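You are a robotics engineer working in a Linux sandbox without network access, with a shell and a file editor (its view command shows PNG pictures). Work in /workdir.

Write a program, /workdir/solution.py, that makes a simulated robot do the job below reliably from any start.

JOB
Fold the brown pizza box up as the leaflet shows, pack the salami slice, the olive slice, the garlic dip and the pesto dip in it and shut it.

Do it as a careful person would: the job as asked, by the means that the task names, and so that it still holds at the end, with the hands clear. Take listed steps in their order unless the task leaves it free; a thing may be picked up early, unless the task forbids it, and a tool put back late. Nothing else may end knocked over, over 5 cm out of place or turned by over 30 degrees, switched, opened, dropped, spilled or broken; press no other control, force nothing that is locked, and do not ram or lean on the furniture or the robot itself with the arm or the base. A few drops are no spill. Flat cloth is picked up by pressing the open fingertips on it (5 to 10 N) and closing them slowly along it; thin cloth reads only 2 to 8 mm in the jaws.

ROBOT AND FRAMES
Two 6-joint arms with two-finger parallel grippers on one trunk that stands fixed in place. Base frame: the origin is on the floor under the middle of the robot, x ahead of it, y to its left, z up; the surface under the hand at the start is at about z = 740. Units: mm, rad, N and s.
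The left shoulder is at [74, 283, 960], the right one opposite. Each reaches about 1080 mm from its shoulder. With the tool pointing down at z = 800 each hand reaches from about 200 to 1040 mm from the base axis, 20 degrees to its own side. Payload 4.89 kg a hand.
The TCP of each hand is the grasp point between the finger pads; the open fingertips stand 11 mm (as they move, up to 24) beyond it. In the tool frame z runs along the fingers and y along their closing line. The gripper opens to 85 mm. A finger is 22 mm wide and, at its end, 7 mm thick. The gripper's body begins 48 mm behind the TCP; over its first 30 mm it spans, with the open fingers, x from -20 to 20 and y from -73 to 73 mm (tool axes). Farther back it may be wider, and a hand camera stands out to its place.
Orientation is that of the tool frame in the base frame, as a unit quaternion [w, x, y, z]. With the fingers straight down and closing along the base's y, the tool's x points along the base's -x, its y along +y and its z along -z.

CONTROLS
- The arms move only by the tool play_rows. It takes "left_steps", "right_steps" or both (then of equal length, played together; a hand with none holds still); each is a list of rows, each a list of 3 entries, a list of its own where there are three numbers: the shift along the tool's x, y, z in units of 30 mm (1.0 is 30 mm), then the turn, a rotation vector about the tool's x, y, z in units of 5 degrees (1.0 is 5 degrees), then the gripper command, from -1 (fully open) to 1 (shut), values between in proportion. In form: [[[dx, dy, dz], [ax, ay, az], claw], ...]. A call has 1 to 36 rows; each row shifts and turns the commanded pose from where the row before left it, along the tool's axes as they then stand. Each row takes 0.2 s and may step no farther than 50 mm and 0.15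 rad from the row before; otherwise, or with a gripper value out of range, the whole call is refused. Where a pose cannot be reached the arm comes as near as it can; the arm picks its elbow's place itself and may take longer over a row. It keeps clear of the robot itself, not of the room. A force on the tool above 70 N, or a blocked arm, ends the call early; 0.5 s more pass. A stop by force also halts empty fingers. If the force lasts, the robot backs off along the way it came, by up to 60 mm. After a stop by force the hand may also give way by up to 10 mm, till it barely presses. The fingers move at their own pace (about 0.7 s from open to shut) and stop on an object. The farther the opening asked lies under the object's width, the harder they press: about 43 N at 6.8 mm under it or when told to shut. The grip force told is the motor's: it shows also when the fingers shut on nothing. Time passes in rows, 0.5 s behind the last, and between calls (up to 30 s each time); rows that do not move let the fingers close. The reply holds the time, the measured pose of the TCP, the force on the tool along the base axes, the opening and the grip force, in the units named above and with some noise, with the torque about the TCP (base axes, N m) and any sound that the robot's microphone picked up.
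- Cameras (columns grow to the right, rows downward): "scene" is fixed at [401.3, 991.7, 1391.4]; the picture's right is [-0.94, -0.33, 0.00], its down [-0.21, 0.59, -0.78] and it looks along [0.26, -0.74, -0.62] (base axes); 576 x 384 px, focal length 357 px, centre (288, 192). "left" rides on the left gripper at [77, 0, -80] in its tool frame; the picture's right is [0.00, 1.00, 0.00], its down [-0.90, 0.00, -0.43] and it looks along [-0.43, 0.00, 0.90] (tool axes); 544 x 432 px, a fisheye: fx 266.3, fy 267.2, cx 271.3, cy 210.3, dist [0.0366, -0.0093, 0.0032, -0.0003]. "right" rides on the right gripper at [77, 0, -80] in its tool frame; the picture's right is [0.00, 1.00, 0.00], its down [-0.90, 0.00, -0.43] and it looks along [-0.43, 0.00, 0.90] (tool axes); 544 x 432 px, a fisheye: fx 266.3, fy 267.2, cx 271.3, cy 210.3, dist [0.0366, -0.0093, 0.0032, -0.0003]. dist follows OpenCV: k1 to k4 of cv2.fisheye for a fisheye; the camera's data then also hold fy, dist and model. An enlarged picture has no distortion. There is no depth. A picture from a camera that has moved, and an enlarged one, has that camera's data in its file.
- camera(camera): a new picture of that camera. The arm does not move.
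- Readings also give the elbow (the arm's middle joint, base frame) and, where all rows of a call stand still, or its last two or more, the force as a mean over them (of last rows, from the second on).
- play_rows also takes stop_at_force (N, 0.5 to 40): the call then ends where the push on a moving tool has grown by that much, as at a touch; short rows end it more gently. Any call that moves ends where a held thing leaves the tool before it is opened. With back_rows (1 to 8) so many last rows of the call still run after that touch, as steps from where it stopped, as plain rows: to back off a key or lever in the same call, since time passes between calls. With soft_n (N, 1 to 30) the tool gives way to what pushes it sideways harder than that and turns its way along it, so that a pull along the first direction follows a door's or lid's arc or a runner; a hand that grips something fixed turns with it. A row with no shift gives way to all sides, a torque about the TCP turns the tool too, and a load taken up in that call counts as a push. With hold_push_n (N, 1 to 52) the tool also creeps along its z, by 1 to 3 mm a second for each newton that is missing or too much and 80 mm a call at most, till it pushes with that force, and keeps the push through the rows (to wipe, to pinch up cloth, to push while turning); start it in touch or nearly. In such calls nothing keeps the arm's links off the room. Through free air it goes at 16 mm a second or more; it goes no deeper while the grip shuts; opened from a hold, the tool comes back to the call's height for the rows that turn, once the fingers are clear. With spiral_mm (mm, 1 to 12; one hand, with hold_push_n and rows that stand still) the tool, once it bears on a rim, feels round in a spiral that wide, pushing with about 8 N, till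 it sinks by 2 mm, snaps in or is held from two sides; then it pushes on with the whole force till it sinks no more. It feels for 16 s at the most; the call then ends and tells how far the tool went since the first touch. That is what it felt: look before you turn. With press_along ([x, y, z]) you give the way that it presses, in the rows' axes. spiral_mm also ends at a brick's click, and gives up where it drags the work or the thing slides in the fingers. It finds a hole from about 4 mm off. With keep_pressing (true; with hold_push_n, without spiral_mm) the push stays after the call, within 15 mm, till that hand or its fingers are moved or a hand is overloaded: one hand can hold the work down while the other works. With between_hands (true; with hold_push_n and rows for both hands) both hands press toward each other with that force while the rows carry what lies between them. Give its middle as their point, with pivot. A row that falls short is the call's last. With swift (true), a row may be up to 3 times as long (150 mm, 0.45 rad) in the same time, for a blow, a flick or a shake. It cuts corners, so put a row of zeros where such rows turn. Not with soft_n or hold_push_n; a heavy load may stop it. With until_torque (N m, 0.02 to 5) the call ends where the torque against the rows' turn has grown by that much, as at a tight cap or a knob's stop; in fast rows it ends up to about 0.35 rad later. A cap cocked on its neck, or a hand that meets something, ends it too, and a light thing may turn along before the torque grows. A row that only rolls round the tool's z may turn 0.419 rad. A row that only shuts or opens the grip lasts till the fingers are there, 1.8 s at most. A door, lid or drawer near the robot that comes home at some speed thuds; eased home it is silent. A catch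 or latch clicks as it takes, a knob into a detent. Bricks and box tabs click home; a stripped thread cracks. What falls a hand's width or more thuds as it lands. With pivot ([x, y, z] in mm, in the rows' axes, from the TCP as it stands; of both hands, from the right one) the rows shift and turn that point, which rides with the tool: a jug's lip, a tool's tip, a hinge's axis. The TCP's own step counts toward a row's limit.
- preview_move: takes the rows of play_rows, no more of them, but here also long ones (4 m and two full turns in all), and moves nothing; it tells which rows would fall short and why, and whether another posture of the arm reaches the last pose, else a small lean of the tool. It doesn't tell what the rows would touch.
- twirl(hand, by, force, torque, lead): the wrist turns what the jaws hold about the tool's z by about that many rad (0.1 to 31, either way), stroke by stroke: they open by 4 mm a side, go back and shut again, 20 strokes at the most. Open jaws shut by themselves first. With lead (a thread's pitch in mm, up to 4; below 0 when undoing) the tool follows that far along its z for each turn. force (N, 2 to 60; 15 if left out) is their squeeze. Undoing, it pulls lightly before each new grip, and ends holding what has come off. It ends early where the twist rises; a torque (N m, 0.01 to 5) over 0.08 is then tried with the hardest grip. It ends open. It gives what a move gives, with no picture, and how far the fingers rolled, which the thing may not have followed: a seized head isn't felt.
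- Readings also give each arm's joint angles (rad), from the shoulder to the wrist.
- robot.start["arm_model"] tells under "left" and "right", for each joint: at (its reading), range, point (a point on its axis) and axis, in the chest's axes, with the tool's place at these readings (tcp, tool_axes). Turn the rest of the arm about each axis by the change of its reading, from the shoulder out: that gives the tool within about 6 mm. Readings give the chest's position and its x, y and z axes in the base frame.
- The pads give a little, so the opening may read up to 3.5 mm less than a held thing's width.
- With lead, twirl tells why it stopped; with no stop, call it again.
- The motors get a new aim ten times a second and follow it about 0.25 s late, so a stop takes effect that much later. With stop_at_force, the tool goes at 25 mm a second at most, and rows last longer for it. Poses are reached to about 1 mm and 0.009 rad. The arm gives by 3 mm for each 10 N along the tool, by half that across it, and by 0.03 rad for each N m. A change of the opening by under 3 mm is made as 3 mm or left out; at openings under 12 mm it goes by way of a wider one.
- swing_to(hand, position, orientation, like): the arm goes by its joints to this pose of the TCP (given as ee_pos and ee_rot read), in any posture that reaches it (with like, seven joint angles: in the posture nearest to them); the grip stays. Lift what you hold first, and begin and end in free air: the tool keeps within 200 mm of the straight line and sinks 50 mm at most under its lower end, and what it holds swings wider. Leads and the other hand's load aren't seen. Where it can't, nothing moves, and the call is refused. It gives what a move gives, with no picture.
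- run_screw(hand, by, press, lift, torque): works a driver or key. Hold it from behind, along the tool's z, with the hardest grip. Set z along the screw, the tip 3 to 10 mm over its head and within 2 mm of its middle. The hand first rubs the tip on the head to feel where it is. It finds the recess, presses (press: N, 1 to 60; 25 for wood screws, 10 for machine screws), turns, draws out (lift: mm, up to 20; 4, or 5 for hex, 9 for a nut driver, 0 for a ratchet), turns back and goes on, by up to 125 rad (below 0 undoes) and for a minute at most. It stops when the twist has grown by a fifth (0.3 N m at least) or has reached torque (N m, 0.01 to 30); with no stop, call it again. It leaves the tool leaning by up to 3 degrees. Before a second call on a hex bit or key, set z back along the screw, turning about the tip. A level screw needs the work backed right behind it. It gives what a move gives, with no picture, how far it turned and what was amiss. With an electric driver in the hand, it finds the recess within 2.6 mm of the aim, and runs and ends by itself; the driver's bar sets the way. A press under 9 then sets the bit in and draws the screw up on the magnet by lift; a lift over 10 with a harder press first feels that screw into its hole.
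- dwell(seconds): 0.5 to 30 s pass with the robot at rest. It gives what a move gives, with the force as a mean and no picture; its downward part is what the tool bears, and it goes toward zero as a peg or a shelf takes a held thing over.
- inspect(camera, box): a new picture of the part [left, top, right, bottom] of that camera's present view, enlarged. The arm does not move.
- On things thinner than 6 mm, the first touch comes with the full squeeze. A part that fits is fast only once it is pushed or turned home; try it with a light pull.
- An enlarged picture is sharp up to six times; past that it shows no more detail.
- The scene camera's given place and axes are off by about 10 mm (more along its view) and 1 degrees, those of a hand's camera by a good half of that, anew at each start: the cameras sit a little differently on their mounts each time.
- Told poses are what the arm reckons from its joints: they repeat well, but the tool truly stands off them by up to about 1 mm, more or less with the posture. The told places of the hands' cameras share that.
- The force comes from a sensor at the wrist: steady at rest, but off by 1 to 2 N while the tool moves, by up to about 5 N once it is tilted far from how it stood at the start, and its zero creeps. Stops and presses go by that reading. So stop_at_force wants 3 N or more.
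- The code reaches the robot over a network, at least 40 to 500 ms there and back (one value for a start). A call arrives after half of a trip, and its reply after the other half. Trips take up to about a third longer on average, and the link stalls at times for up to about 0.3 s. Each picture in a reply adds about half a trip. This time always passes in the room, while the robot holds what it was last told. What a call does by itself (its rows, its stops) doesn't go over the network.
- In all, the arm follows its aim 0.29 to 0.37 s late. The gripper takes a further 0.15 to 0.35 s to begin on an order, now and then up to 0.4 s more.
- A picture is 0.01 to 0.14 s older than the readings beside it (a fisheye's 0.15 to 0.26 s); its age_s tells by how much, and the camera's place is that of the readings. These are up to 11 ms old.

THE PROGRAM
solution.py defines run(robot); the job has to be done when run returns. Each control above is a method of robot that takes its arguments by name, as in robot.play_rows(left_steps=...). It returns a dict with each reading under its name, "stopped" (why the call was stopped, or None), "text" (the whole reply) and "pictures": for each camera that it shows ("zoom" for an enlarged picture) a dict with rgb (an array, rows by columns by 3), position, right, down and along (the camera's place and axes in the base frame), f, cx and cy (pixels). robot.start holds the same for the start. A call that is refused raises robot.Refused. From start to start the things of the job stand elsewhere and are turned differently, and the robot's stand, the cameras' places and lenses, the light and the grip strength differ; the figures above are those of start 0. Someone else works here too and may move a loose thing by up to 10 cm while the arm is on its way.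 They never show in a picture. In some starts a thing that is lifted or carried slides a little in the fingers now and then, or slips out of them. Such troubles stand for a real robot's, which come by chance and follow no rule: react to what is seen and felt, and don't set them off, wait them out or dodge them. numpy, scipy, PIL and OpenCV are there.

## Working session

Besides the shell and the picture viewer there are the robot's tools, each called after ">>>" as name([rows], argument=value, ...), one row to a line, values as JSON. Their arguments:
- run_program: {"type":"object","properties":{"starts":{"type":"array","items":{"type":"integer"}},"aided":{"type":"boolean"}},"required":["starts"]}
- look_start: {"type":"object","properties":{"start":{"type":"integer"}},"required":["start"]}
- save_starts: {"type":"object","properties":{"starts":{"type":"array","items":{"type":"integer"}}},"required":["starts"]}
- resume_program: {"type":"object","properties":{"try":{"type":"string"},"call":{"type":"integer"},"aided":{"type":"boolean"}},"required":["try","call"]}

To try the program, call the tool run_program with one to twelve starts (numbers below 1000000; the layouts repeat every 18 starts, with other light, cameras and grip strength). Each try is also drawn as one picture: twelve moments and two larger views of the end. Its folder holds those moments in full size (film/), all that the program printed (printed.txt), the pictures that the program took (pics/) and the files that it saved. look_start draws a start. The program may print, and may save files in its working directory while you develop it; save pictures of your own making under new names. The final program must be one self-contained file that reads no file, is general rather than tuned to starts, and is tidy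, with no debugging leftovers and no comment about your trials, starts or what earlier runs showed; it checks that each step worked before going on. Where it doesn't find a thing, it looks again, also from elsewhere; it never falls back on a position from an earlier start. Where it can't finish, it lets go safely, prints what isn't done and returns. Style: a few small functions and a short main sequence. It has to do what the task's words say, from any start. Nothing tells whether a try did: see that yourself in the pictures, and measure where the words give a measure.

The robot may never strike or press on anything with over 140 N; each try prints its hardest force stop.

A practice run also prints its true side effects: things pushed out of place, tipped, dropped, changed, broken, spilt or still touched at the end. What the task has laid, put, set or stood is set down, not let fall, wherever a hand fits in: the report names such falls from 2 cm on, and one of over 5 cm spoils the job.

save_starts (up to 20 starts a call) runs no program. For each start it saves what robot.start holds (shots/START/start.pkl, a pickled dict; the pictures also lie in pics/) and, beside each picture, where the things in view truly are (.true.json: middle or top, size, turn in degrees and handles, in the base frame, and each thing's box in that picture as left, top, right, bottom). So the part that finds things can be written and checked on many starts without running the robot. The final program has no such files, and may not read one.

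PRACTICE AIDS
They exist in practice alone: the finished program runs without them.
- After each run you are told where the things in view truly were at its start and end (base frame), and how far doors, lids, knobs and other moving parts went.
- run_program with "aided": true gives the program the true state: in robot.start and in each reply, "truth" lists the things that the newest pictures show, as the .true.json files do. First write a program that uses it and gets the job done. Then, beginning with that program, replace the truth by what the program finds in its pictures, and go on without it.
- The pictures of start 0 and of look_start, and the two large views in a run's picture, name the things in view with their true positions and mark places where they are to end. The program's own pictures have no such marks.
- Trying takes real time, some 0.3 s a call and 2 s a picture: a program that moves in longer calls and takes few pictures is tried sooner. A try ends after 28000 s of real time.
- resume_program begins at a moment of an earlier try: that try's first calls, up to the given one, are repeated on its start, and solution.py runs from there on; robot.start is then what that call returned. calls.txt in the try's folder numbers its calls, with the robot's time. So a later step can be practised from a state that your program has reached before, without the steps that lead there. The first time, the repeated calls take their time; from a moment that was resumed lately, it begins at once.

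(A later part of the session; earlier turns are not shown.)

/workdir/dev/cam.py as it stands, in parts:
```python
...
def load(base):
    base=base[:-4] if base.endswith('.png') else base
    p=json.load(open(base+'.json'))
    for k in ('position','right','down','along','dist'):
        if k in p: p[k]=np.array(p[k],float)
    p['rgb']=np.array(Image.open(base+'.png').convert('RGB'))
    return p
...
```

```bash
cd /workdir; ls; cat dev/lib2.py
```

```text
dev
pics
runs
shots
solution.py
start0
import numpy as np, cv2
from scipy.spatial.transform import Rotation as Rot
np.set_printoptions(precision=1,suppress=True,linewidth=200)
def quat_R(q): return Rot.from_quat([q[1],q[2],q[3],q[0]]).as_matrix()
DOWN=np.diag([-1.,1,-1])
def Rx(d): return Rot.from_euler('x',d,degrees=True).as_matrix()
def Ry(d): return Rot.from_euler('y',d,degrees=True).as_matrix()
def Rz(d): return Rot.from_euler('z',d,degrees=True).as_matrix()
def V(*a): return np.array(a,float)
def sind(a): return np.sin(np.radians(a))
def cosd(a): return np.cos(np.radians(a))
def G(mm): return float(np.clip(1-mm/42.5,-1,1))
SH={'left side':'LS','right side':'RS','left front ear':'LFE','right front ear':'RFE','left back ear':'LBE','right back ear':'RBE','front wall':'FW','wall top':'WT','inner wall':'IW','back wall':'BW','lid':'LID','left lid wing':'LW','right lid wing':'RW','lid flap':'FL'}
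HANDS=('left','right')
class Bot:
    def __init__(s,robot,o=None,yaw=0):
        s.r=robot; s.last=robot.start
        s.grip={h:(1. if robot.start[h+'_opening']<2 else G(robot.start[h+'_opening'])) for h in HANDS}
        s.o=np.zeros(3) if o is None else np.array(o,float); s.B=Rz(yaw); s.n=0
        s.cmd={h:s.wpose(h) for h in HANDS}
    def wpose(s,h): return np.array(s.last[h+'_ee_pos'],float),quat_R(s.last[h+'_ee_rot'])
    def meas(s,h):
        p,R=s.wpose(h); return s.B.T@(p-s.o), s.B.T@R
    def pose(s,h):
        p,R=s.cmd[h]; return s.B.T@(p-s.o), s.B.T@R
    def rows(s,h,way,step,turn=0.13,blend=False):
        p0,R0=s.pose(h); rows=[]; poses=[]
        for w in way:
            p,R=np.array(w[0],float),w[1]; g0=s.grip[h]
            if len(w)>2: s.grip[h]=w[2]
            rv=Rot.from_matrix(R0.T@R).as_rotvec()
            n=int(max(1,np.ceil(np.linalg.norm(p-p0)/step),np.ceil(np.linalg.norm(rv)/turn)))
            for i in range(n):
                Ri=R0@Rot.from_rotvec(rv*i/n).as_matrix()
                g=g0+(s.grip[h]-g0)*(i+1)/n if blend else s.grip[h]
                rows.append([(Ri.T@(p-p0)/n/30).tolist(),(np.degrees(rv)/n/5).tolist(),g])
                poses.append((s.o+s.B@(p0+(p-p0)*(i+1)/n),s.B@R0@Rot.from_rotvec(rv*(i+1)/n).as_matrix()))
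            p0,R0=p,R
        return rows,poses
    def path(s,h,way,step=40,say='',turn=0.13,blend=False,**kw):
        import re
        rows,poses=s.rows(h,way,step,turn,blend)
        for i in range(0,len(rows),36):
            s.last=s.r.play_rows(**{h+'_steps':rows[i:i+36]},**kw); s.n+=1
            s.cmd[h]=poses[min(i+35,len(rows)-1)]
            if 'out of reach' in s.last['text']: s.cmd[h]=s.wpose(h)
            if s.last['stopped']: s.cmd={k:s.wpose(k) for k in HANDS}
            s.show(h,say)
            if 'passed its limit' in s.last['text']: raise SystemExit('force stop')
            m=re.search(r'stopped in row (\d+).*held thing left',s.last['text'])
            if m:
                k=i+int(m[1])-1
                return s.path(h,[(s.B.T@(p-s.o),s.B.T@R,r[2]) for (p,R),r in zip(poses[k:],rows[k:])],step=45,say=say,turn=0.145,**kw)
            if s.last['stopped']: break
        return s.last
    def both(s,L,Rr,say='',**kw):
        a,pa=s.rows('left',L,1e9,1e9); c,pc=s.rows('right',Rr,1e9,1e9)
        s.last=s.r.play_rows(left_steps=a,right_steps=c,**kw); s.n+=1
        s.cmd={'left':pa[-1],'right':pc[-1]}
        if s.last['stopped']: s.sync('left'); s.sync('right')
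        s.show('left',say); return s.last
    def move(s,h,p,R,grip=None,**kw):
        if grip is not None: s.grip[h]=grip
        return s.path(h,[(p,R)],**kw)
    def shift(s,h,d,**kw):
        p,R=s.pose(h); return s.move(h,p+d,R,**kw)
    def still(s,h,n=3,say='',grip=None,**kw):
        if grip is not None: s.grip[h]=grip
        s.last=s.r.play_rows(**{h+'_steps':[[[0,0,0],[0,0,0],s.grip[h]]]*n},**kw); s.n+=1; s.show(h,say); return s.last
    def sync(s,h): s.cmd[h]=s.wpose(h)
    def force(s,h): return s.B.T@np.array(s.last[h+'_contact_force'])
    def show(s,h,say=''):
        o='left' if h=='right' else 'right'
        L=s.last
        extra=[l for l in L['text'].split('\n') if not l.startswith(('time','left_','right_','chest','left joints','right joints'))]
        e=' '.join(extra)
        if 'by as much as was asked' in e: e='TOUCH'
        f=lambda v:'('+' '.join(f'{x:.1f}' for x in v)+')'
        if say or e: print(s.n,say,h[0],f(s.meas(h)[0]),'d',f(s.meas(h)[0]-s.pose(h)[0]),'F',f(s.force(h)),'op',L[h+'_opening'],'|',f(s.force(o)),e[:200])
    def truth(s,cam='scene',box=None):
        r=s.r.camera(camera=cam) if box is None else s.r.inspect(camera=cam,box=box); s.n+=1
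        out=[]
        for t in r.get('truth',[]):
            n=t['name'].replace('brown pizza box','').strip()
            if n in SH and abs(t['now'])>1.5: out.append(f"{SH[n]}={t['now']:.0f}")
            if n=='' and False: pass
        print(s.n,'  T',' '.join(sorted(out))); return r
def proj(pic,P):
    d=np.asarray(P,float)-pic['position']
    x,y,z=d@pic['right'],d@pic['down'],d@pic['along']
    if pic.get('model')=='fisheye':
        r=np.hypot(x,y)+1e-9; th=np.arctan2(r,z); k=pic['dist']
        t=th*(1+k[0]*th**2+k[1]*th**4+k[2]*th**6+k[3]*th**8)
        return np.stack([pic['cx']+pic['f']*t*x/r,pic['cy']+pic['fy']*t*y/r],-1)
    return np.stack([pic['cx']+pic['f']*x/z,pic['cy']+pic['f']*y/z],-1)
def ext(w): return -32.3+np.sqrt(57**2-(w/2-5.2)**2)
def hold(b,h,x,y,w=50,n=45,lean=25):
    s=1 if h=='left' else -1
    R=Rx(-lean*s)@Rz(-90*s)@DOWN
    p=V(x,y,3)-R@V(0,0,ext(w))
    b.move(h,p+[0,0,75],R,grip=G(w))
    b.move(h,p+[0,0,9],R)
    b.shift(h,[0,0,-20],stop_at_force=5,say='touch')
    b.still(h,n=5,hold_push_n=n,keep_pressing=True,press_along=(R.T@V(0,0,-1)).tolist())
def locate(b,r):
    T={t['name'].replace('brown pizza box','').strip():t for t in r['truth']}
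    if '' in T:
        M={'':(0,0),'front wall':(0,-96.5),'back wall':(0,96.5),'left side':(-91.5,-0.5),'right side':(91.5,-0.5)}
        yaw=T['']['yaw']
        if 'lid' in T and abs(T.get('back wall',{'now':0})['now'])<3: M['lid']=(0,146.5)
        if 'lid flap' in T and abs(T.get('back wall',{'now':0})['now'])<3: M['lid flap']=(0,329.5)
        A=np.array([M[k] for k in M if k in T],float); P=np.array([T[k].get('pivot',T[k]['centre'])[:2] for k in M if k in T])
        if len(A)>2:
            a=(A-A.mean(0))@[1,1j]; p=(P-P.mean(0))@[1,1j]; yaw=np.degrees(np.angle((p*a.conj()).sum()))
        b.B=Rz(yaw); b.o=V(*(P.mean(0)-b.B[:2,:2]@A.mean(0)),740)
        print('   at',b.o,round(yaw,2))

def wait(b,t,h='left'):
    b.last=b.r.dwell(seconds=t); b.n+=1; b.show(h,'dwell')
def release(b,h,up=110):
    b.sync(h); b.shift(h,[0,0,40],say='release'); b.sync(h); b.shift(h,[0,0,up-40])
def park(b,h):
    s=1 if h=='left' else -1
    p,R=b.pose(h); b.path(h,[(V(p[0],p[1],max(p[2],170)),R),(V(-80,230*s,200),R)])
def drag(b,to,yaw):
    Rs={'left':Rz(-90)@DOWN,'right':Rz(10)@Ry(-25)@DOWN}
    P={'left':V(-30,200,3),'right':V(-60,-130,3)}
    for h in HANDS:
        P[h]=P[h]-Rs[h]@V(0,0,24.4)
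        b.move(h,P[h]+[0,0,80],Rs[h],grip=1); b.move(h,P[h]+[0,0,10],Rs[h])
        b.shift(h,[0,0,-20],stop_at_force=4,say='touch')
    P={h:b.pose(h)[0]-[0,0,4] for h in HANDS}
    d=b.B.T@(V(*to,740)-b.o); a=yaw-np.degrees(np.arctan2(b.B[1,0],b.B[0,0]))
    ways={h:[(Rz(a*t)@P[h]+d*t,Rz(a*t)@Rs[h]) for t in np.r_[0,0,np.linspace(0,1,14)]] for h in HANDS}
    b.both(ways['left'],ways['right'],say='drag')
    b.both(*[[(ways[h][-1][0]+[0,0,z],ways[h][-1][1]) for z in (10,40,80,120)] for h in HANDS],say='up')
def side(b,s,Y=15):
    RR=Ry(4*s)@Rz(-90)@DOWN
    off=Ry(4*s)@V(42.5*s,0,-11)
    def tip(a,r): return V(s*(91.5+r*cosd(a)),Y,r*sind(a))-off
    b.move('left',tip(0,53)+[0,0,80],RR,grip=-1)
    b.move('left',tip(0,53)+[0,0,7],RR)
    b.shift('left',[0,0,-9],stop_at_force=3,say='touch')
    z=b.pose('left')[0][2]-1.5
    way=[(V(tip(0,r)[0],Y,z),RR) for r in (49,46,43,42.5)]
    way+=[(tip(a,np.interp(a,[0,30,60,90],[42.5,42.5,42,40])),RR) for a in (3,7,12,18,25,32,40,50,60,70,80,90,100,110,120,130,140,147)]
    b.path('left',way,say='up')
    wait(b,12)
    b.path('left',[(tip(a,41),RR) for a in (130,110,90,70)]+[(tip(70,41)+[0,0,60],RR)],say='off')
def ear(b,h,sx,sy,lean=0,top=142,z=10,r=42,R=None):
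    hinge=V(sx*92.5,sy*93.3,0)
    if R is None: R=Rx(-sy*lean)@DOWN
    def at(a):
        n=V(sx*cosd(a),sy*sind(a),0); c=hinge+r*V(-sx*sind(a),sy*cosd(a),0)
        rad=abs(n@R[:,0])*11+abs(n@R[:,1])*7+1.5
        return c+n*rad+[0,0,z]-R@V(0,0,24.4),R
    p,R=at(-22)
    b.move(h,p+[0,0,65],R,grip=1); b.move(h,p,R)
    b.path(h,[at(a) for a in np.arange(-10,31,10)],say='ear30')
    b.truth('left' if h=='right' else 'right')
    b.path(h,[at(a) for a in np.r_[np.arange(40,top,10),top]],say='ear')
    b.truth('left' if h=='right' else 'right')
    wait(b,12,h)
    p,R=at(60)
    b.path(h,[at(a) for a in np.arange(top-15,55,-15)]+[(p+[0,0,70],R)])
def inner(b,h='right'):
    way=touch_edge(b,h,-200.5)
    def arc(a,c=-148):
        r=np.interp(a,[30,90,150],[47,40,38]); return outer(c-r*cosd(a),r*sind(a)+np.interp(a,[90,150],[0,5]),4,85)
    b.path(h,way+[arc(a) for a in (3,7,12,18,25,32,40,50,60,70,80,90,105,120,135,150,160)],say='160')
    wait(b,10,h)
    b.path(h,[arc(a) for a in (140,120,100,80)]+[outer(-165,40,4,85)],say='off'); b.truth('right')
def lift_end(b,h,sy,edge,R0,X=0,pre=3,end=90):
    """edge-lift of a plate hinged at Y=sy*96.5"""
    r0=edge-96.5
    def pose(a,r,t):
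        R=Rx(-sy*t)@R0
        return V(X,sy*(96.5+r*cosd(a)),r*sind(a))-Rx(-sy*t)@V(0,42.5*sy,-11),R
    p,R=pose(0,r0+5,4)
    b.move(h,p+[0,0,80],R,grip=-1); b.move(h,p+[0,0,7],R)
    b.shift(h,[0,0,-9],stop_at_force=3,say='touch')
    z=b.pose(h)[0][2]-1.5
    way=[(V(X,pose(0,r0+d,4)[0][1],z),R) for d in (1,-1,-pre)]
    A=np.degrees(np.array([2,5,10,16,24])/r0); A=np.r_[A,np.linspace(A[-1],end,12)[1:]]
    way+=[pose(a,r0-np.interp(a,[0,35,90],[pre,pre,12]),np.interp(a,[30,90],[4,12])) for a in A]
    b.path(h,way,say='lift')
    return pose
def outer(Y,z,t,w,X=0,lean=0,sy=-1):
    """pose with the inner tip edge of the outer finger at (X,Y,z); tilt t outward"""
    R=Rx(-sy*t)@Ry(-lean)@DOWN
    return V(X,Y,z)-Rx(-sy*t)@V(0,sy*w/2,0)-R@V(0,0,ext(w)),R,G(w)

def mid(Y,z,t,w,X=0,lean=0,sy=-1):
    R=Rx(-sy*t)@Ry(-lean)@DOWN
    return V(X,Y,z)-R@V(0,0,ext(max(w,3))),R,G(w)
def touch_edge(b,h,Y,sy=-1,X=0):
    p,R,g=outer(Y+sy*5.5,0,4,85,sy=sy,X=X)
    b.move(h,p+[0,0,80],R,grip=-1); b.move(h,p+[0,0,7],R)
    b.shift(h,[0,0,-9],stop_at_force=3,say='touch')
    dz=b.pose(h)[0][2]-1.5-p[2]
    return [outer(Y+sy*d,dz,4,85,sy=sy,X=X) for d in (0.5,-2.5,-5,-5.5)]
def about(axis,deg): return Rot.from_rotvec(np.radians(deg)*np.asarray(axis,float)).as_matrix()
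def axes(x,z): return np.column_stack([x,np.cross(z,x),z])
def ear_pose(sx,sy,a,lean,side=87,d=40,zt=22,flip=1):
    S=Ry(sx*(90-side))
    u=V(-sx*sind(a),sy*cosd(a),0); up=V(0,0,1)
    z=-(up*cosd(lean)+u*sind(lean)); x=-(u*cosd(lean)-up*sind(lean))*flip
    tip=V(0,sy*93.3,zt)+u*(d-(35-zt)*sind(lean))
    return V(sx*91.5,0,1.5)+S@(tip-z*24.4),S@axes(x,z)

def corner(b,h='right'):
    way=touch_edge(b,h,-155)
    def arc(a):
        r=np.interp(a,[40,90],[53,40]); t=np.interp(a,[30,90],[4,30])
        return outer(-96.5-r*cosd(a)-np.interp(a,[40,90],[0,2]),r*sind(a),t,85)
    b.path(h,way+[arc(a) for a in (3,7,12,18,25,32,40,50,60,70,80,90)],say='90'); b.truth('left')
def walltop(b,a0,h='right',full=True):
    way=touch_edge(b,h,-200.5)
    def arc(a):
        r=104-np.interp(a,[3,8,17,25],[5.5,4.5,4,4.5]); t=np.interp(a,[1.5,5,12,25],[4,12,26,30])
        return -96.5-r*cosd(a),r*sind(a)-0.5,t
    way+=[outer(*arc(a),85) for a in (1.5,3,5,8,11,14,17,20,23) if a<=a0]
    b.path(h,way,say='a0',turn=0.07); b.truth('left')
    Y,z,t=arc(a0)
    for d in (3,6,12):
        b.path(h,[outer(Y+d,z+d*.15,t,85)],step=1.5,say=f'in {d}'); b.truth('left')
    def top(a): return outer(-146.5-42*cosd(a),42*sind(a)+np.interp(a,[90,150],[0,5]),np.interp(a,[70,110],[t,4]),85)
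    b.path(h,[top(a) for a in (70,80,90)],say='90'); b.truth('left')
    if full:
        b.path(h,[top(a) for a in (105,120,135,150)],say='150'); b.truth('left')
        wait(b,10,h)
        b.path(h,[top(a) for a in (130,110,95)]+[outer(-160,40,4,85)],say='off'); b.truth('right')
def front(b,h='right'):
    way=touch_edge(b,h,-200.5)
    def arc(a):
        r=104-np.interp(a,[3,8,17,25,35,45,60],[5.5,4.5,4,6,12,20,24]); t=np.interp(a,[1.5,5,12,20,45,90],[4,12,30,45,45,30])
        return outer(-96.5-r*cosd(a),r*sind(a)-0.5,t,85)
    b.path(h,way+[arc(a) for a in (1.5,3,5,8,11,14,17,20)],say='20',turn=0.07); b.truth('left')
    for A in ((22.5,25),(28,31),(35,40),(45,52,60),(70,80,88)):
        b.path(h,[arc(a) for a in A],say=f'{A[-1]}',turn=0.07); b.truth('left')
    def top(a): return outer(-96.5+38*sind(a)-2*cosd(a),51.5+38*cosd(a)+2*sind(a),30,85)
    for A in ((0,10,20),(30,45),(60,72)):
        b.path(h,[top(a) for a in A],say=f'top {A[-1]}'); b.truth('left')
    wait(b,10,h)
    b.path(h,[top(45),top(10),outer(-125,95,30,85),outer(-135,115,40,85)],say='off'); b.truth('left')
def front2(b,h='right'):
    way=touch_edge(b,h,-200.5)
    def arc(a):
        r=104-np.interp(a,[3,8,17,25,35,45,60],[5.5,4.5,4,6,12,20,24]); t=np.interp(a,[1.5,5,12,20,45,90],[4,12,30,45,45,30])
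        return outer(-96.5-r*cosd(a),r*sind(a)-0.5,t,85)
    b.path(h,way+[arc(a) for a in (1.5,3,5,8,11,14,17,20,22.5,25,28,31,35,40,45,52,60,70,80,88,97)],say='up',turn=0.07); b.truth('left')
    wait(b,8,h)
    b.path(h,[arc(80),arc(60),outer(-160,105,35,85)],say='off'); b.truth('left')
def inner_tip(Y,z,t,w): return outer(Y-w*cosd(t),z-w*sind(t),t,w)
def roll(b,h='right'):
    b.path(h,[inner_tip(-162,125,35,34),inner_tip(-162,85,35,34)],say='ready')
    b.path(h,[inner_tip(-82,88,35,34)],step=10,say='in'); b.truth('left')
    for w in (inner_tip(-76,72,35,34),inner_tip(-72,55,35,34),outer(-99.5,36,15,28),outer(-99.5,27,0,24),outer(-99.5,13,0,23)):
        b.path(h,[w],step=3,turn=0.05,blend=True,say='roll'); b.truth('left')
def front3(b,h='right'):
    way=touch_edge(b,h,-200.5)
    def arc(a):
        r=104-np.interp(a,[3,8,17,25],[5.5,4.5,4,6]); t=np.interp(a,[1.5,5,12,20],[4,12,30,45])
        return outer(-96.5-r*cosd(a),r*sind(a)-0.5,t,85)
    way+=[arc(a) for a in (1.5,3,5,8,11,14,17,20,22.5,25)]
    way+=[outer(Y,z,t,85) for Y,z,t in ((-180,43,45),(-174,45,45),(-166,46,45),(-156,46,45),(-144,46,42),(-130,45,38),(-115,44,34),(-104,42,30),(-97.5,42,30))]
    b.path(h,way,say='up',turn=0.07); b.truth('left')
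    wait(b,10,h)
    b.path(h,[outer(-125,42,30,85),outer(-165,75,30,85),outer(-200,95,35,85)],say='off'); b.truth('left')
def roll(b,h='right'):
    b.path(h,[inner_tip(-170,125,35,45),inner_tip(-170,78,35,45)],say='ready')
    b.path(h,[inner_tip(-120,80,55,45),inner_tip(-79,76,60,45)],step=8,say='in'); b.truth('left')
    for w in (outer(-100,36,45,37),outer(-100,36,27,31),outer(-100,35,4,27),outer(-99.5,26,0,24),outer(-99.5,13,0,23)):
        b.path(h,[w],step=3,turn=0.05,blend=True,say='roll'); b.truth('left')
def walltop(b,h='right'):
    way=touch_edge(b,h,-200.5)
    def arc(a):
        r=104-np.interp(a,[3,8,17,25],[5.5,4.5,4,6]); t=np.interp(a,[1.5,5,12,20],[4,12,30,45])
        return outer(-96.5-r*cosd(a),r*sind(a)-0.5,t,85)
    way+=[arc(a) for a in (1.5,3,5,8,11,14,17,20)]
    way+=[outer(Y,z,t,85) for Y,z,t in ((-187,37,45),(-183,38,45),(-178,38.5,42),(-172,39,32),(-164,40,18),(-155,41,8))]
    b.path(h,way,say='up',turn=0.07); b.truth('left')
    def top(a): return outer(-146.5-43*cosd(a),43*sind(a)+np.interp(a,[90,150],[0,3]),4,85)
    b.path(h,[top(a) for a in (90,105,120,135,150)],say='150'); b.truth('left')
    wait(b,10,h)
    b.path(h,[top(a) for a in (130,110,95)]+[outer(-162,40,4,85)],say='off'); b.truth('right')
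def corner(b,h='right'):
    way=touch_edge(b,h,-148)
    def arc(a):
        r=np.interp(a,[40,90],[46,38]); t=np.interp(a,[30,90],[4,30])
        return outer(-96.5-r*cosd(a)-np.interp(a,[40,90],[0,2]),r*sind(a),t,85)
    b.path(h,way+[arc(a) for a in (3,7,12,18,25,32,40,50,60,70,80,90)],say='90'); b.truth('left')
def roll(b,h='right'):
    for w in (outer(-99,37,38,44),outer(-99,35,22,38),outer(-99,33,6,32),outer(-99,25,0,26),outer(-99,13,0,24)):
        b.path(h,[w],step=2.5,turn=0.05,blend=True,say='roll'); b.truth('left')
def front4(b,h='right'):
    way=touch_edge(b,h,-200.5); z0=way[0][0][2]-outer(0,0,4,85)[0][2]
    def arc(a):
        r=104-np.interp(a,[3,8,17,25],[5.5,4.5,4,6]); t=np.interp(a,[1.5,5,12,20],[4,12,30,45])
        return outer(-96.5-r*cosd(a),r*sind(a)-0.5,t,85)
    way+=[arc(a) for a in (1.5,3,5,8,11,14,17,20,22.5)]
    way+=[outer(Y,z,t,85) for Y,z,t in ((-185,40.5,45),(-180,42,45),(-174,43,45),(-166,43,38),(-156,43,28),(-144,43,18),(-130,40,10))]
    b.path(h,way,say='up',turn=0.07); b.truth('left')
    way=[outer(Y,z,t,85) for Y,z,t in ((-146,35,6),(-153,20,4),(-153,z0,4),(-147,z0,4),(-143.5,z0,4),(-142.5,z0,4))]
    b.path(h,way,say='down',step=10); b.truth('left')
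    def arc(a):
        r=np.interp(a,[40,90],[46,38]); t=np.interp(a,[30,90],[4,30])
        return outer(-96.5-r*cosd(a)-np.interp(a,[40,90],[0,2]),r*sind(a),t,85)
    b.path(h,[arc(a) for a in (3,7,12,18,25,32,40,50,60,70,80,90)],say='90'); b.truth('left')
def roll(b,h='right'):
    b.path(h,[outer(-99,37,66,85)],say='tilt'); b.truth('left')
    for w in (outer(-99,37,64,45),outer(-99,36,45,37),outer(-99,36,27,31),outer(-99,35,4,27),outer(-99,26,0,24),outer(-99,13,0,23)):
        b.path(h,[w],step=2.5,turn=0.05,blend=True,say='roll'); b.truth('left')
```

```bash
cd /workdir; cat dev/exp.py; echo ------; tail -40 runs/024_start12/solution.py; echo -----; cat dev/cam.py dev/ik.py dev/r4.py; ls runs; ls runs/034_start12 runs/034_start12/*
```

```text
def run(robot):
    b=Bot(robot); b.grip['left']=G(50); locate(b,b.truth('right')); h='right'
    print([k for k in b.last])
    b.path(h,[mid(-93,75,0,40)]); 
    R=Rx(5)@Rz(-90)@DOWN
    b.move(h,V(0,-93,75+24),R,grip=1); b.move(h,V(0,-92,60+24),R)
    b.shift(h,[0,0,-15],stop_at_force=4,say='touch'); b.truth('left')
    for f in (15,30,45):
        b.still(h,n=6,hold_push_n=f,say=f'press {f}'); print([l for l in b.last['text'].split('\n') if 'sound' in l or 'click' in l]); b.truth('left')
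    b.sync(h); b.shift(h,[0,0,40]); b.truth('left')
    print('CHECK',b.n)
------
    return pose
def outer(Y,z,t,w,X=0,lean=0,sy=-1):
    """pose with the inner tip edge of the outer finger at (X,Y,z); tilt t outward"""
    R=Rx(-sy*t)@Ry(-lean)@DOWN
    return V(X,Y,z)-Rx(-sy*t)@V(0,sy*w/2,0)-R@V(0,0,ext(w)),R,G(w)

def mid(Y,z,t,w,X=0,lean=0,sy=-1):
    R=Rx(-sy*t)@Ry(-lean)@DOWN
    return V(X,Y,z)-R@V(0,0,ext(max(w,3))),R,G(w)
def touch_edge(b,h,Y,sy=-1,X=0):
    p,R,g=outer(Y+sy*5.5,0,4,85,sy=sy,X=X)
    b.move(h,p+[0,0,80],R,grip=-1); b.move(h,p+[0,0,7],R)
    b.shift(h,[0,0,-9],stop_at_force=3,say='touch')
    dz=b.pose(h)[0][2]-1.5-p[2]
    return [outer(Y+sy*d,dz,4,85,sy=sy,X=X) for d in (0.5,-2.5,-5,-5.5)]
def about(axis,deg): return Rot.from_rotvec(np.radians(deg)*np.asarray(axis,float)).as_matrix()
def axes(x,z): return np.column_stack([x,np.cross(z,x),z])
def ear_pose(sx,sy,a,lean,side=87,d=40,zt=22,flip=1):
    S=Ry(sx*(90-side))
    u=V(-sx*sind(a),sy*cosd(a),0); up=V(0,0,1)
    z=-(up*cosd(lean)+u*sind(lean)); x=-(u*cosd(lean)-up*sind(lean))*flip
    tip=V(0,sy*93.3,zt)+u*(d-(35-zt)*sind(lean))
    return V(sx*91.5,0,1.5)+S@(tip-z*24.4),S@axes(x,z)
def run(robot):
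    b=Bot(robot); locate(b,b.truth('scene'))
    for i in range(3):
        if np.linalg.norm(b.o[:2]-[755,228])<5 and abs(b.B[1,0])<0.025: break
        drag(b,(755,228),0); locate(b,b.truth('left'))
    park(b,'left'); hold(b,'right',0,-35,w=30); locate(b,b.truth('left'))
    print('CHECK',b.n)
    side(b,-1); locate(b,b.truth('left')); side(b,1); locate(b,b.truth('left'))
    print('CHECK',b.n)
    park(b,'left'); release(b,'right'); park(b,'right')
    hold(b,'left',0,50,w=50); locate(b,b.truth('right'))
    h='right'
    ear(b,h,-1,-1)
    ear(b,h,1,-1,35); locate(b,b.truth('right'))
    print('CHECK',b.n)
    inner(b)
    print('CHECK',b.n)
-----
import numpy as np, cv2, json
from PIL import Image
def load(base):
    base=base[:-4] if base.endswith('.png') else base
    p=json.load(open(base+'.json'))
    for k in ('position','right','down','along','dist'):
        if k in p: p[k]=np.array(p[k],float)
    p['rgb']=np.array(Image.open(base+'.png').convert('RGB'))
    return p
def proj(pic,P):
    d=np.asarray(P,float)-pic['position']
    x,y,z=d@pic['right'],d@pic['down'],d@pic['along']
    if pic.get('model')=='fisheye':
        r=np.hypot(x,y)+1e-9; th=np.arctan2(r,z); k=pic['dist']
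        t=th*(1+k[0]*th**2+k[1]*th**4+k[2]*th**6+k[3]*th**8)
        return np.stack([pic['cx']+pic['f']*t*x/r,pic['cy']+pic['fy']*t*y/r],-1)
    return np.stack([pic['cx']+pic['f']*x/z,pic['cy']+pic['f']*y/z],-1)
def plan(pic,o,u,v,nu,nv):
    U,V=np.meshgrid(np.arange(nu),np.arange(nv))
    P=np.asarray(o)+U[...,None]*np.asarray(u)+V[...,None]*np.asarray(v)
    m=proj(pic,P).astype(np.float32)
    return cv2.remap(pic['rgb'],m[...,0],m[...,1],cv2.INTER_CUBIC)
import numpy as np, pickle
from scipy.spatial.transform import Rotation as Rot
M=pickle.load(open('/workdir/shots/0/start.pkl','rb'))['arm_model']
IDX=[0,1,3,4,5,6]
def fk(h,q):
    m=M[h]; R=np.eye(3); t=np.zeros(3); ax=[];pt=[]
    for i,j in enumerate(IDX):
        a=np.array(m['axis'][j]); a/=np.linalg.norm(a); p=np.array(m['point'][j])+[0,0,960]
        ax.append(R@a); pt.append(R@p+t)
        Rj=Rot.from_rotvec(a*(q[i]-m['at'][j])).as_matrix()
        t=R@(p-Rj@p)+t; R=R@Rj
    return R@(np.array(m['tcp'])+[0,0,960])+t, R@np.array(m['tool_axes']).T, np.array(ax), np.array(pt)
def ik(h,p,R,q=None):
    m=M[h]; q=np.array([m['at'][j] for j in IDX]) if q is None else q.copy()
    lo,hi=np.array([m['range'][j] for j in IDX]).T
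    for it in range(200):
        pp,RR,ax,pt=fk(h,q)
        e=np.r_[p-pp,300*Rot.from_matrix(R@RR.T).as_rotvec()]
        if np.linalg.norm(e)<0.05: break
        J=np.vstack([np.cross(ax,pp-pt).T,300*ax.T])
        dq=np.linalg.solve(J.T@J+100*np.eye(6),J.T@e); dq*=min(1,0.2/np.abs(dq).max())
        q=np.clip(q+dq,lo,hi)
    return q,np.linalg.norm(e)
import sys; sys.path.insert(0,'dev')
from ik import *; from lib2 import *
for c in [(763,230,0),(755,140,0),(655,289,0)]:
  o=V(c[0],c[1],740);B=Rz(c[2])
  for Y in (170,200):
    out=[]
    for lean,az in ((35,0),(45,0),(55,0),(35,-25),(45,-25),(45,-45)):
        R=Rz(az)@Rx(lean)@Rz(-90)@DOWN
        p=V(0,Y,3)-R@V(0,0,22); q,e=ik('right',o+B@p,B@R); out.append((lean,az,round(e),round(float(q[2]),2)))
    print(c,Y,out)
002_start3
003_start3
004_start3
005_start3
006_start3
007_start3
008_start3
009_start3
010_start3
011_start3
012_start3
013_start3
014_start12
015_start12
015_start3
016_start12
017_start12
018_start12
019_start12
020_start12
021_start12
022_start12
023_start12
024_start12
025_start12
026_start12
027_start12
028_start12
029_start12
030_start12
031_start12
032_start12
033_start12
034_start12
runs/034_start12/calls.txt
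runs/034_start12/film.png
runs/034_start12/printed.txt
runs/034_start12/solution.py

runs/034_start12:
calls.txt
film
film.png
pics
printed.txt
solution.py

runs/034_start12/film:
00_152s.png
01_163s.png
02_163s.png
03_174s.png
04_174s.png
05_184s.png
06_184s.png
07_195s.png
08_195s.png
09_207s.png
10_207s.png
11_212s.png

runs/034_start12/pics:
126_left.json
126_left.png
127_right.json
127_right.png
132_left.json
132_left.png
135_left.json
135_left.png
137_left.json
137_left.png
139_left.json
139_left.png
141_left.json
141_left.png
```

View /workdir/runs/034_start12/film.png

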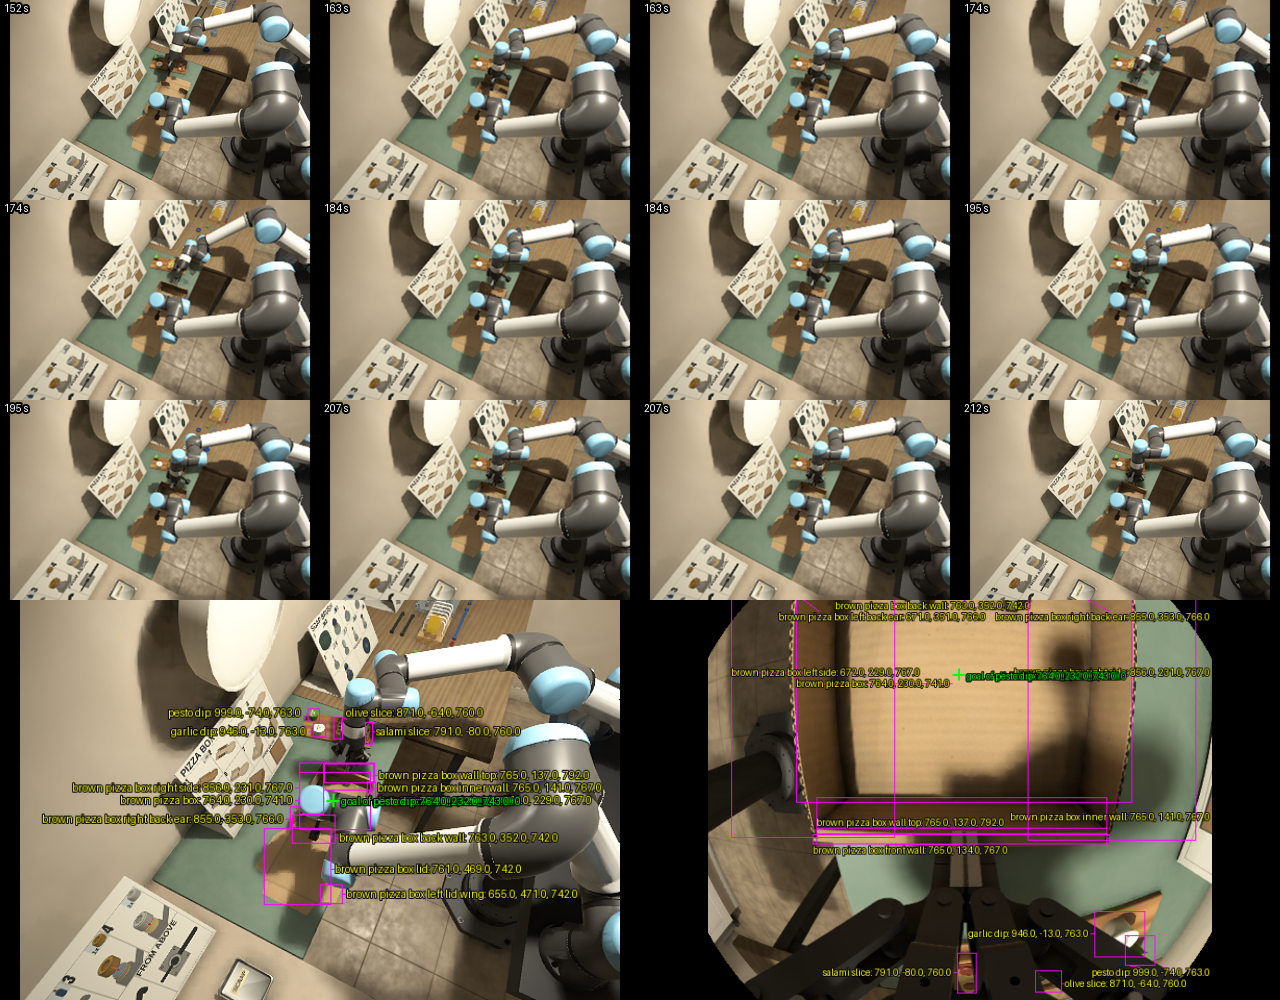

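```bash
cd /workdir; ls start0/pics pics; cat runs/034_start12/printed.txt; python3 - <<'E'
import json
t=json.load(open('shots/12/pics/000_scene.true.json'))
for x in (t if isinstance(t,list) else t['things']): print(x)
E
```

```text
pics:

start0/pics:
000_left.json
000_left.png
000_right.json
000_right.png
000_scene.json
000_scene.png
1   T FW=90 IW=103 LFE=90 LS=88 RFE=90 RS=88 WT=76
   at [763.8 230.4 740. ] 0.61
['stopped', 'text', 'time', 'left_ee_pos', 'left_ee_rot', 'left_contact_force', 'left_still pressing with', 'left_torque', 'left_opening', 'left_grasp_force', 'left_joint angles', 'left_elbow', 'right_ee_pos', 'right_ee_rot', 'right_contact_force', 'right_torque', 'right_opening', 'right_grasp_force', 'right_joint angles', 'right_elbow', 'chest position', 'chest axes', 'taken', 'truth', 'pictures', 'arm_model']
5 touch r (0.6 -92.4 77.8) d (0.0 0.0 0.0) F (0.8 0.4 0.6) op 0.0 | (-4.4 -0.7 44.2) TOUCH
6   T FW=90 IW=98 LFE=90 LS=89 RFE=90 RS=89 WT=81
7 press 15 r (0.5 -91.2 77.2) d (-0.1 1.2 -0.6) F (-0.4 -0.9 15.7) op 0.0 | (-3.8 -0.6 43.2) 
[]
8   T FW=90 IW=98 LFE=91 LS=89 RFE=91 RS=89 WT=82
9 press 30 r (0.5 -91.0 76.8) d (-0.1 1.4 -1.0) F (-5.9 -4.1 29.0) op 0.0 | (-3.1 -1.5 44.2) 
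[]
10   T FW=91 IW=94 LFE=91 LS=89 RFE=91 RS=89 WT=85
11 press 45 r (0.7 -90.9 76.6) d (0.1 1.5 -1.2) F (-9.1 -8.9 44.6) op 0.0 | (-3.2 -1.4 43.1) 
[]
12   T FW=91 IW=90 LFE=91 LS=89 RFE=91 RS=89 WT=89
14   T FW=89 IW=90 LFE=90 LS=89 RFE=90 RS=89 WT=89
CHECK 14
{'name': 'brown pizza box', 'centre': [814.0, 304.0, 741.0], 'size': [183.0, 193.0, 3.0], 'yaw': 33.0, 'tilt': 0, 'foot_top_z': [740.0, 743.0], 'box': [252, 178, 313, 234]}
{'name': 'salami slice', 'centre': [791.0, -80.0, 760.0], 'size': [100.0, 50.0, 21.0], 'yaw': -78.0, 'tilt': 0, 'foot_top_z': [750.0, 771.0], 'box': [322, 115, 338, 138]}
{'name': 'brown pizza box inside', 'top': [813.0, 306.0, 743.0], 'size': [156.0, 156.0], 'yaw': 33.0}
{'name': 'olive slice', 'centre': [871.0, -64.0, 760.0], 'size': [100.0, 50.0, 21.0], 'yaw': -78.0, 'tilt': 0, 'foot_top_z': [750.0, 771.0], 'box': [301, 112, 318, 134]}
{'name': 'garlic dip', 'centre': [946.0, -13.0, 763.0], 'size': [44.0, 44.0, 27.0], 'yaw': -78.0, 'tilt': 0, 'foot_top_z': [750.0, 777.0], 'box': [281, 118, 293, 131]}
{'name': 'pesto dip', 'centre': [999.0, -74.0, 763.0], 'size': [44.0, 44.0, 27.0], 'yaw': -78.0, 'tilt': 0, 'foot_top_z': [750.0, 777.0], 'box': [276, 104, 287, 116]}
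{'name': 'brown pizza box left lid wing', 'centre': [593.0, 449.0, 741.0], 'handles': [[575.0, 451.0, 741.0]], 'moves': 'turns', 'axis': [-0.54, 0.84, 0.0], 'pivot': [612.0, 457.0, 741.0], 'now': 0.0, 'shut_open': [90.0, 0.0], 'box': [315, 244, 338, 298]}
{'name': 'bristle head', 'centre': [678.0, -325.0, 759.0], 'size': [54.0, 54.0, 38.0], 'yaw': -90.0, 'tilt': 0, 'foot_top_z': [740.0, 778.0], 'box': [370, 89, 384, 104]}
{'name': 'soap valve', 'centre': [748.0, -255.0, 752.0], 'size': [15.0, 15.0, 25.0], 'yaw': -90.0, 'tilt': 0, 'foot_top_z': [740.0, 765.0]}
{'name': 'brown pizza box left back ear', 'centre': [651.0, 343.0, 741.0], 'handles': [[647.0, 366.0, 741.0]], 'moves': 'turns', 'axis': [0.84, 0.54, 0.0], 'pivot': [665.0, 319.0, 741.0], 'now': 0.0, 'shut_open': [90.0, 0.0], 'box': [314, 225, 330, 243]}
{'name': 'pump spring', 'centre': [778.0, -325.0, 753.0], 'size': [14.0, 14.0, 26.0], 'yaw': -90.0, 'tilt': 0, 'foot_top_z': [740.0, 766.0]}
{'name': 'brown pizza box lid', 'centre': [685.0, 504.0, 741.0], 'moves': 'turns', 'axis': [0.84, 0.54, 0.0], 'pivot': [735.0, 427.0, 741.0], 'now': -0.0, 'shut_open': [90.0, 0.0], 'box': [259, 242, 326, 310]}
{'name': 'brown pizza box back wall', 'centre': [748.0, 407.0, 741.0], 'moves': 'turns', 'axis': [0.84, 0.54, 0.0], 'pivot': [762.0, 385.0, 741.0], 'now': -0.0, 'shut_open': [90.0, 0.0], 'box': [257, 227, 316, 249]}
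{'name': 'pump piston', 'centre': [848.0, -280.0, 754.0], 'size': [19.0, 19.0, 28.0], 'yaw': -90.0, 'tilt': 0, 'foot_top_z': [740.0, 768.0]}
{'name': 'brown pizza box left side', 'centre': [716.0, 241.0, 741.0], 'moves': 'turns', 'axis': [-0.54, 0.84, 0.0], 'pivot': [738.0, 255.0, 741.0], 'now': 0.0, 'shut_open': [90.0, 0.0], 'box': [304, 177, 328, 227]}
{'name': 'brown pizza box lid flap', 'centre': [624.0, 598.0, 741.0], 'handles': [[617.0, 609.0, 741.0]], 'moves': 'turns', 'axis': [0.84, 0.54, 0.0], 'pivot': [635.0, 581.0, 741.0], 'now': 0.0, 'shut_open': [90.0, 0.0], 'box': [267, 301, 324, 324]}
```

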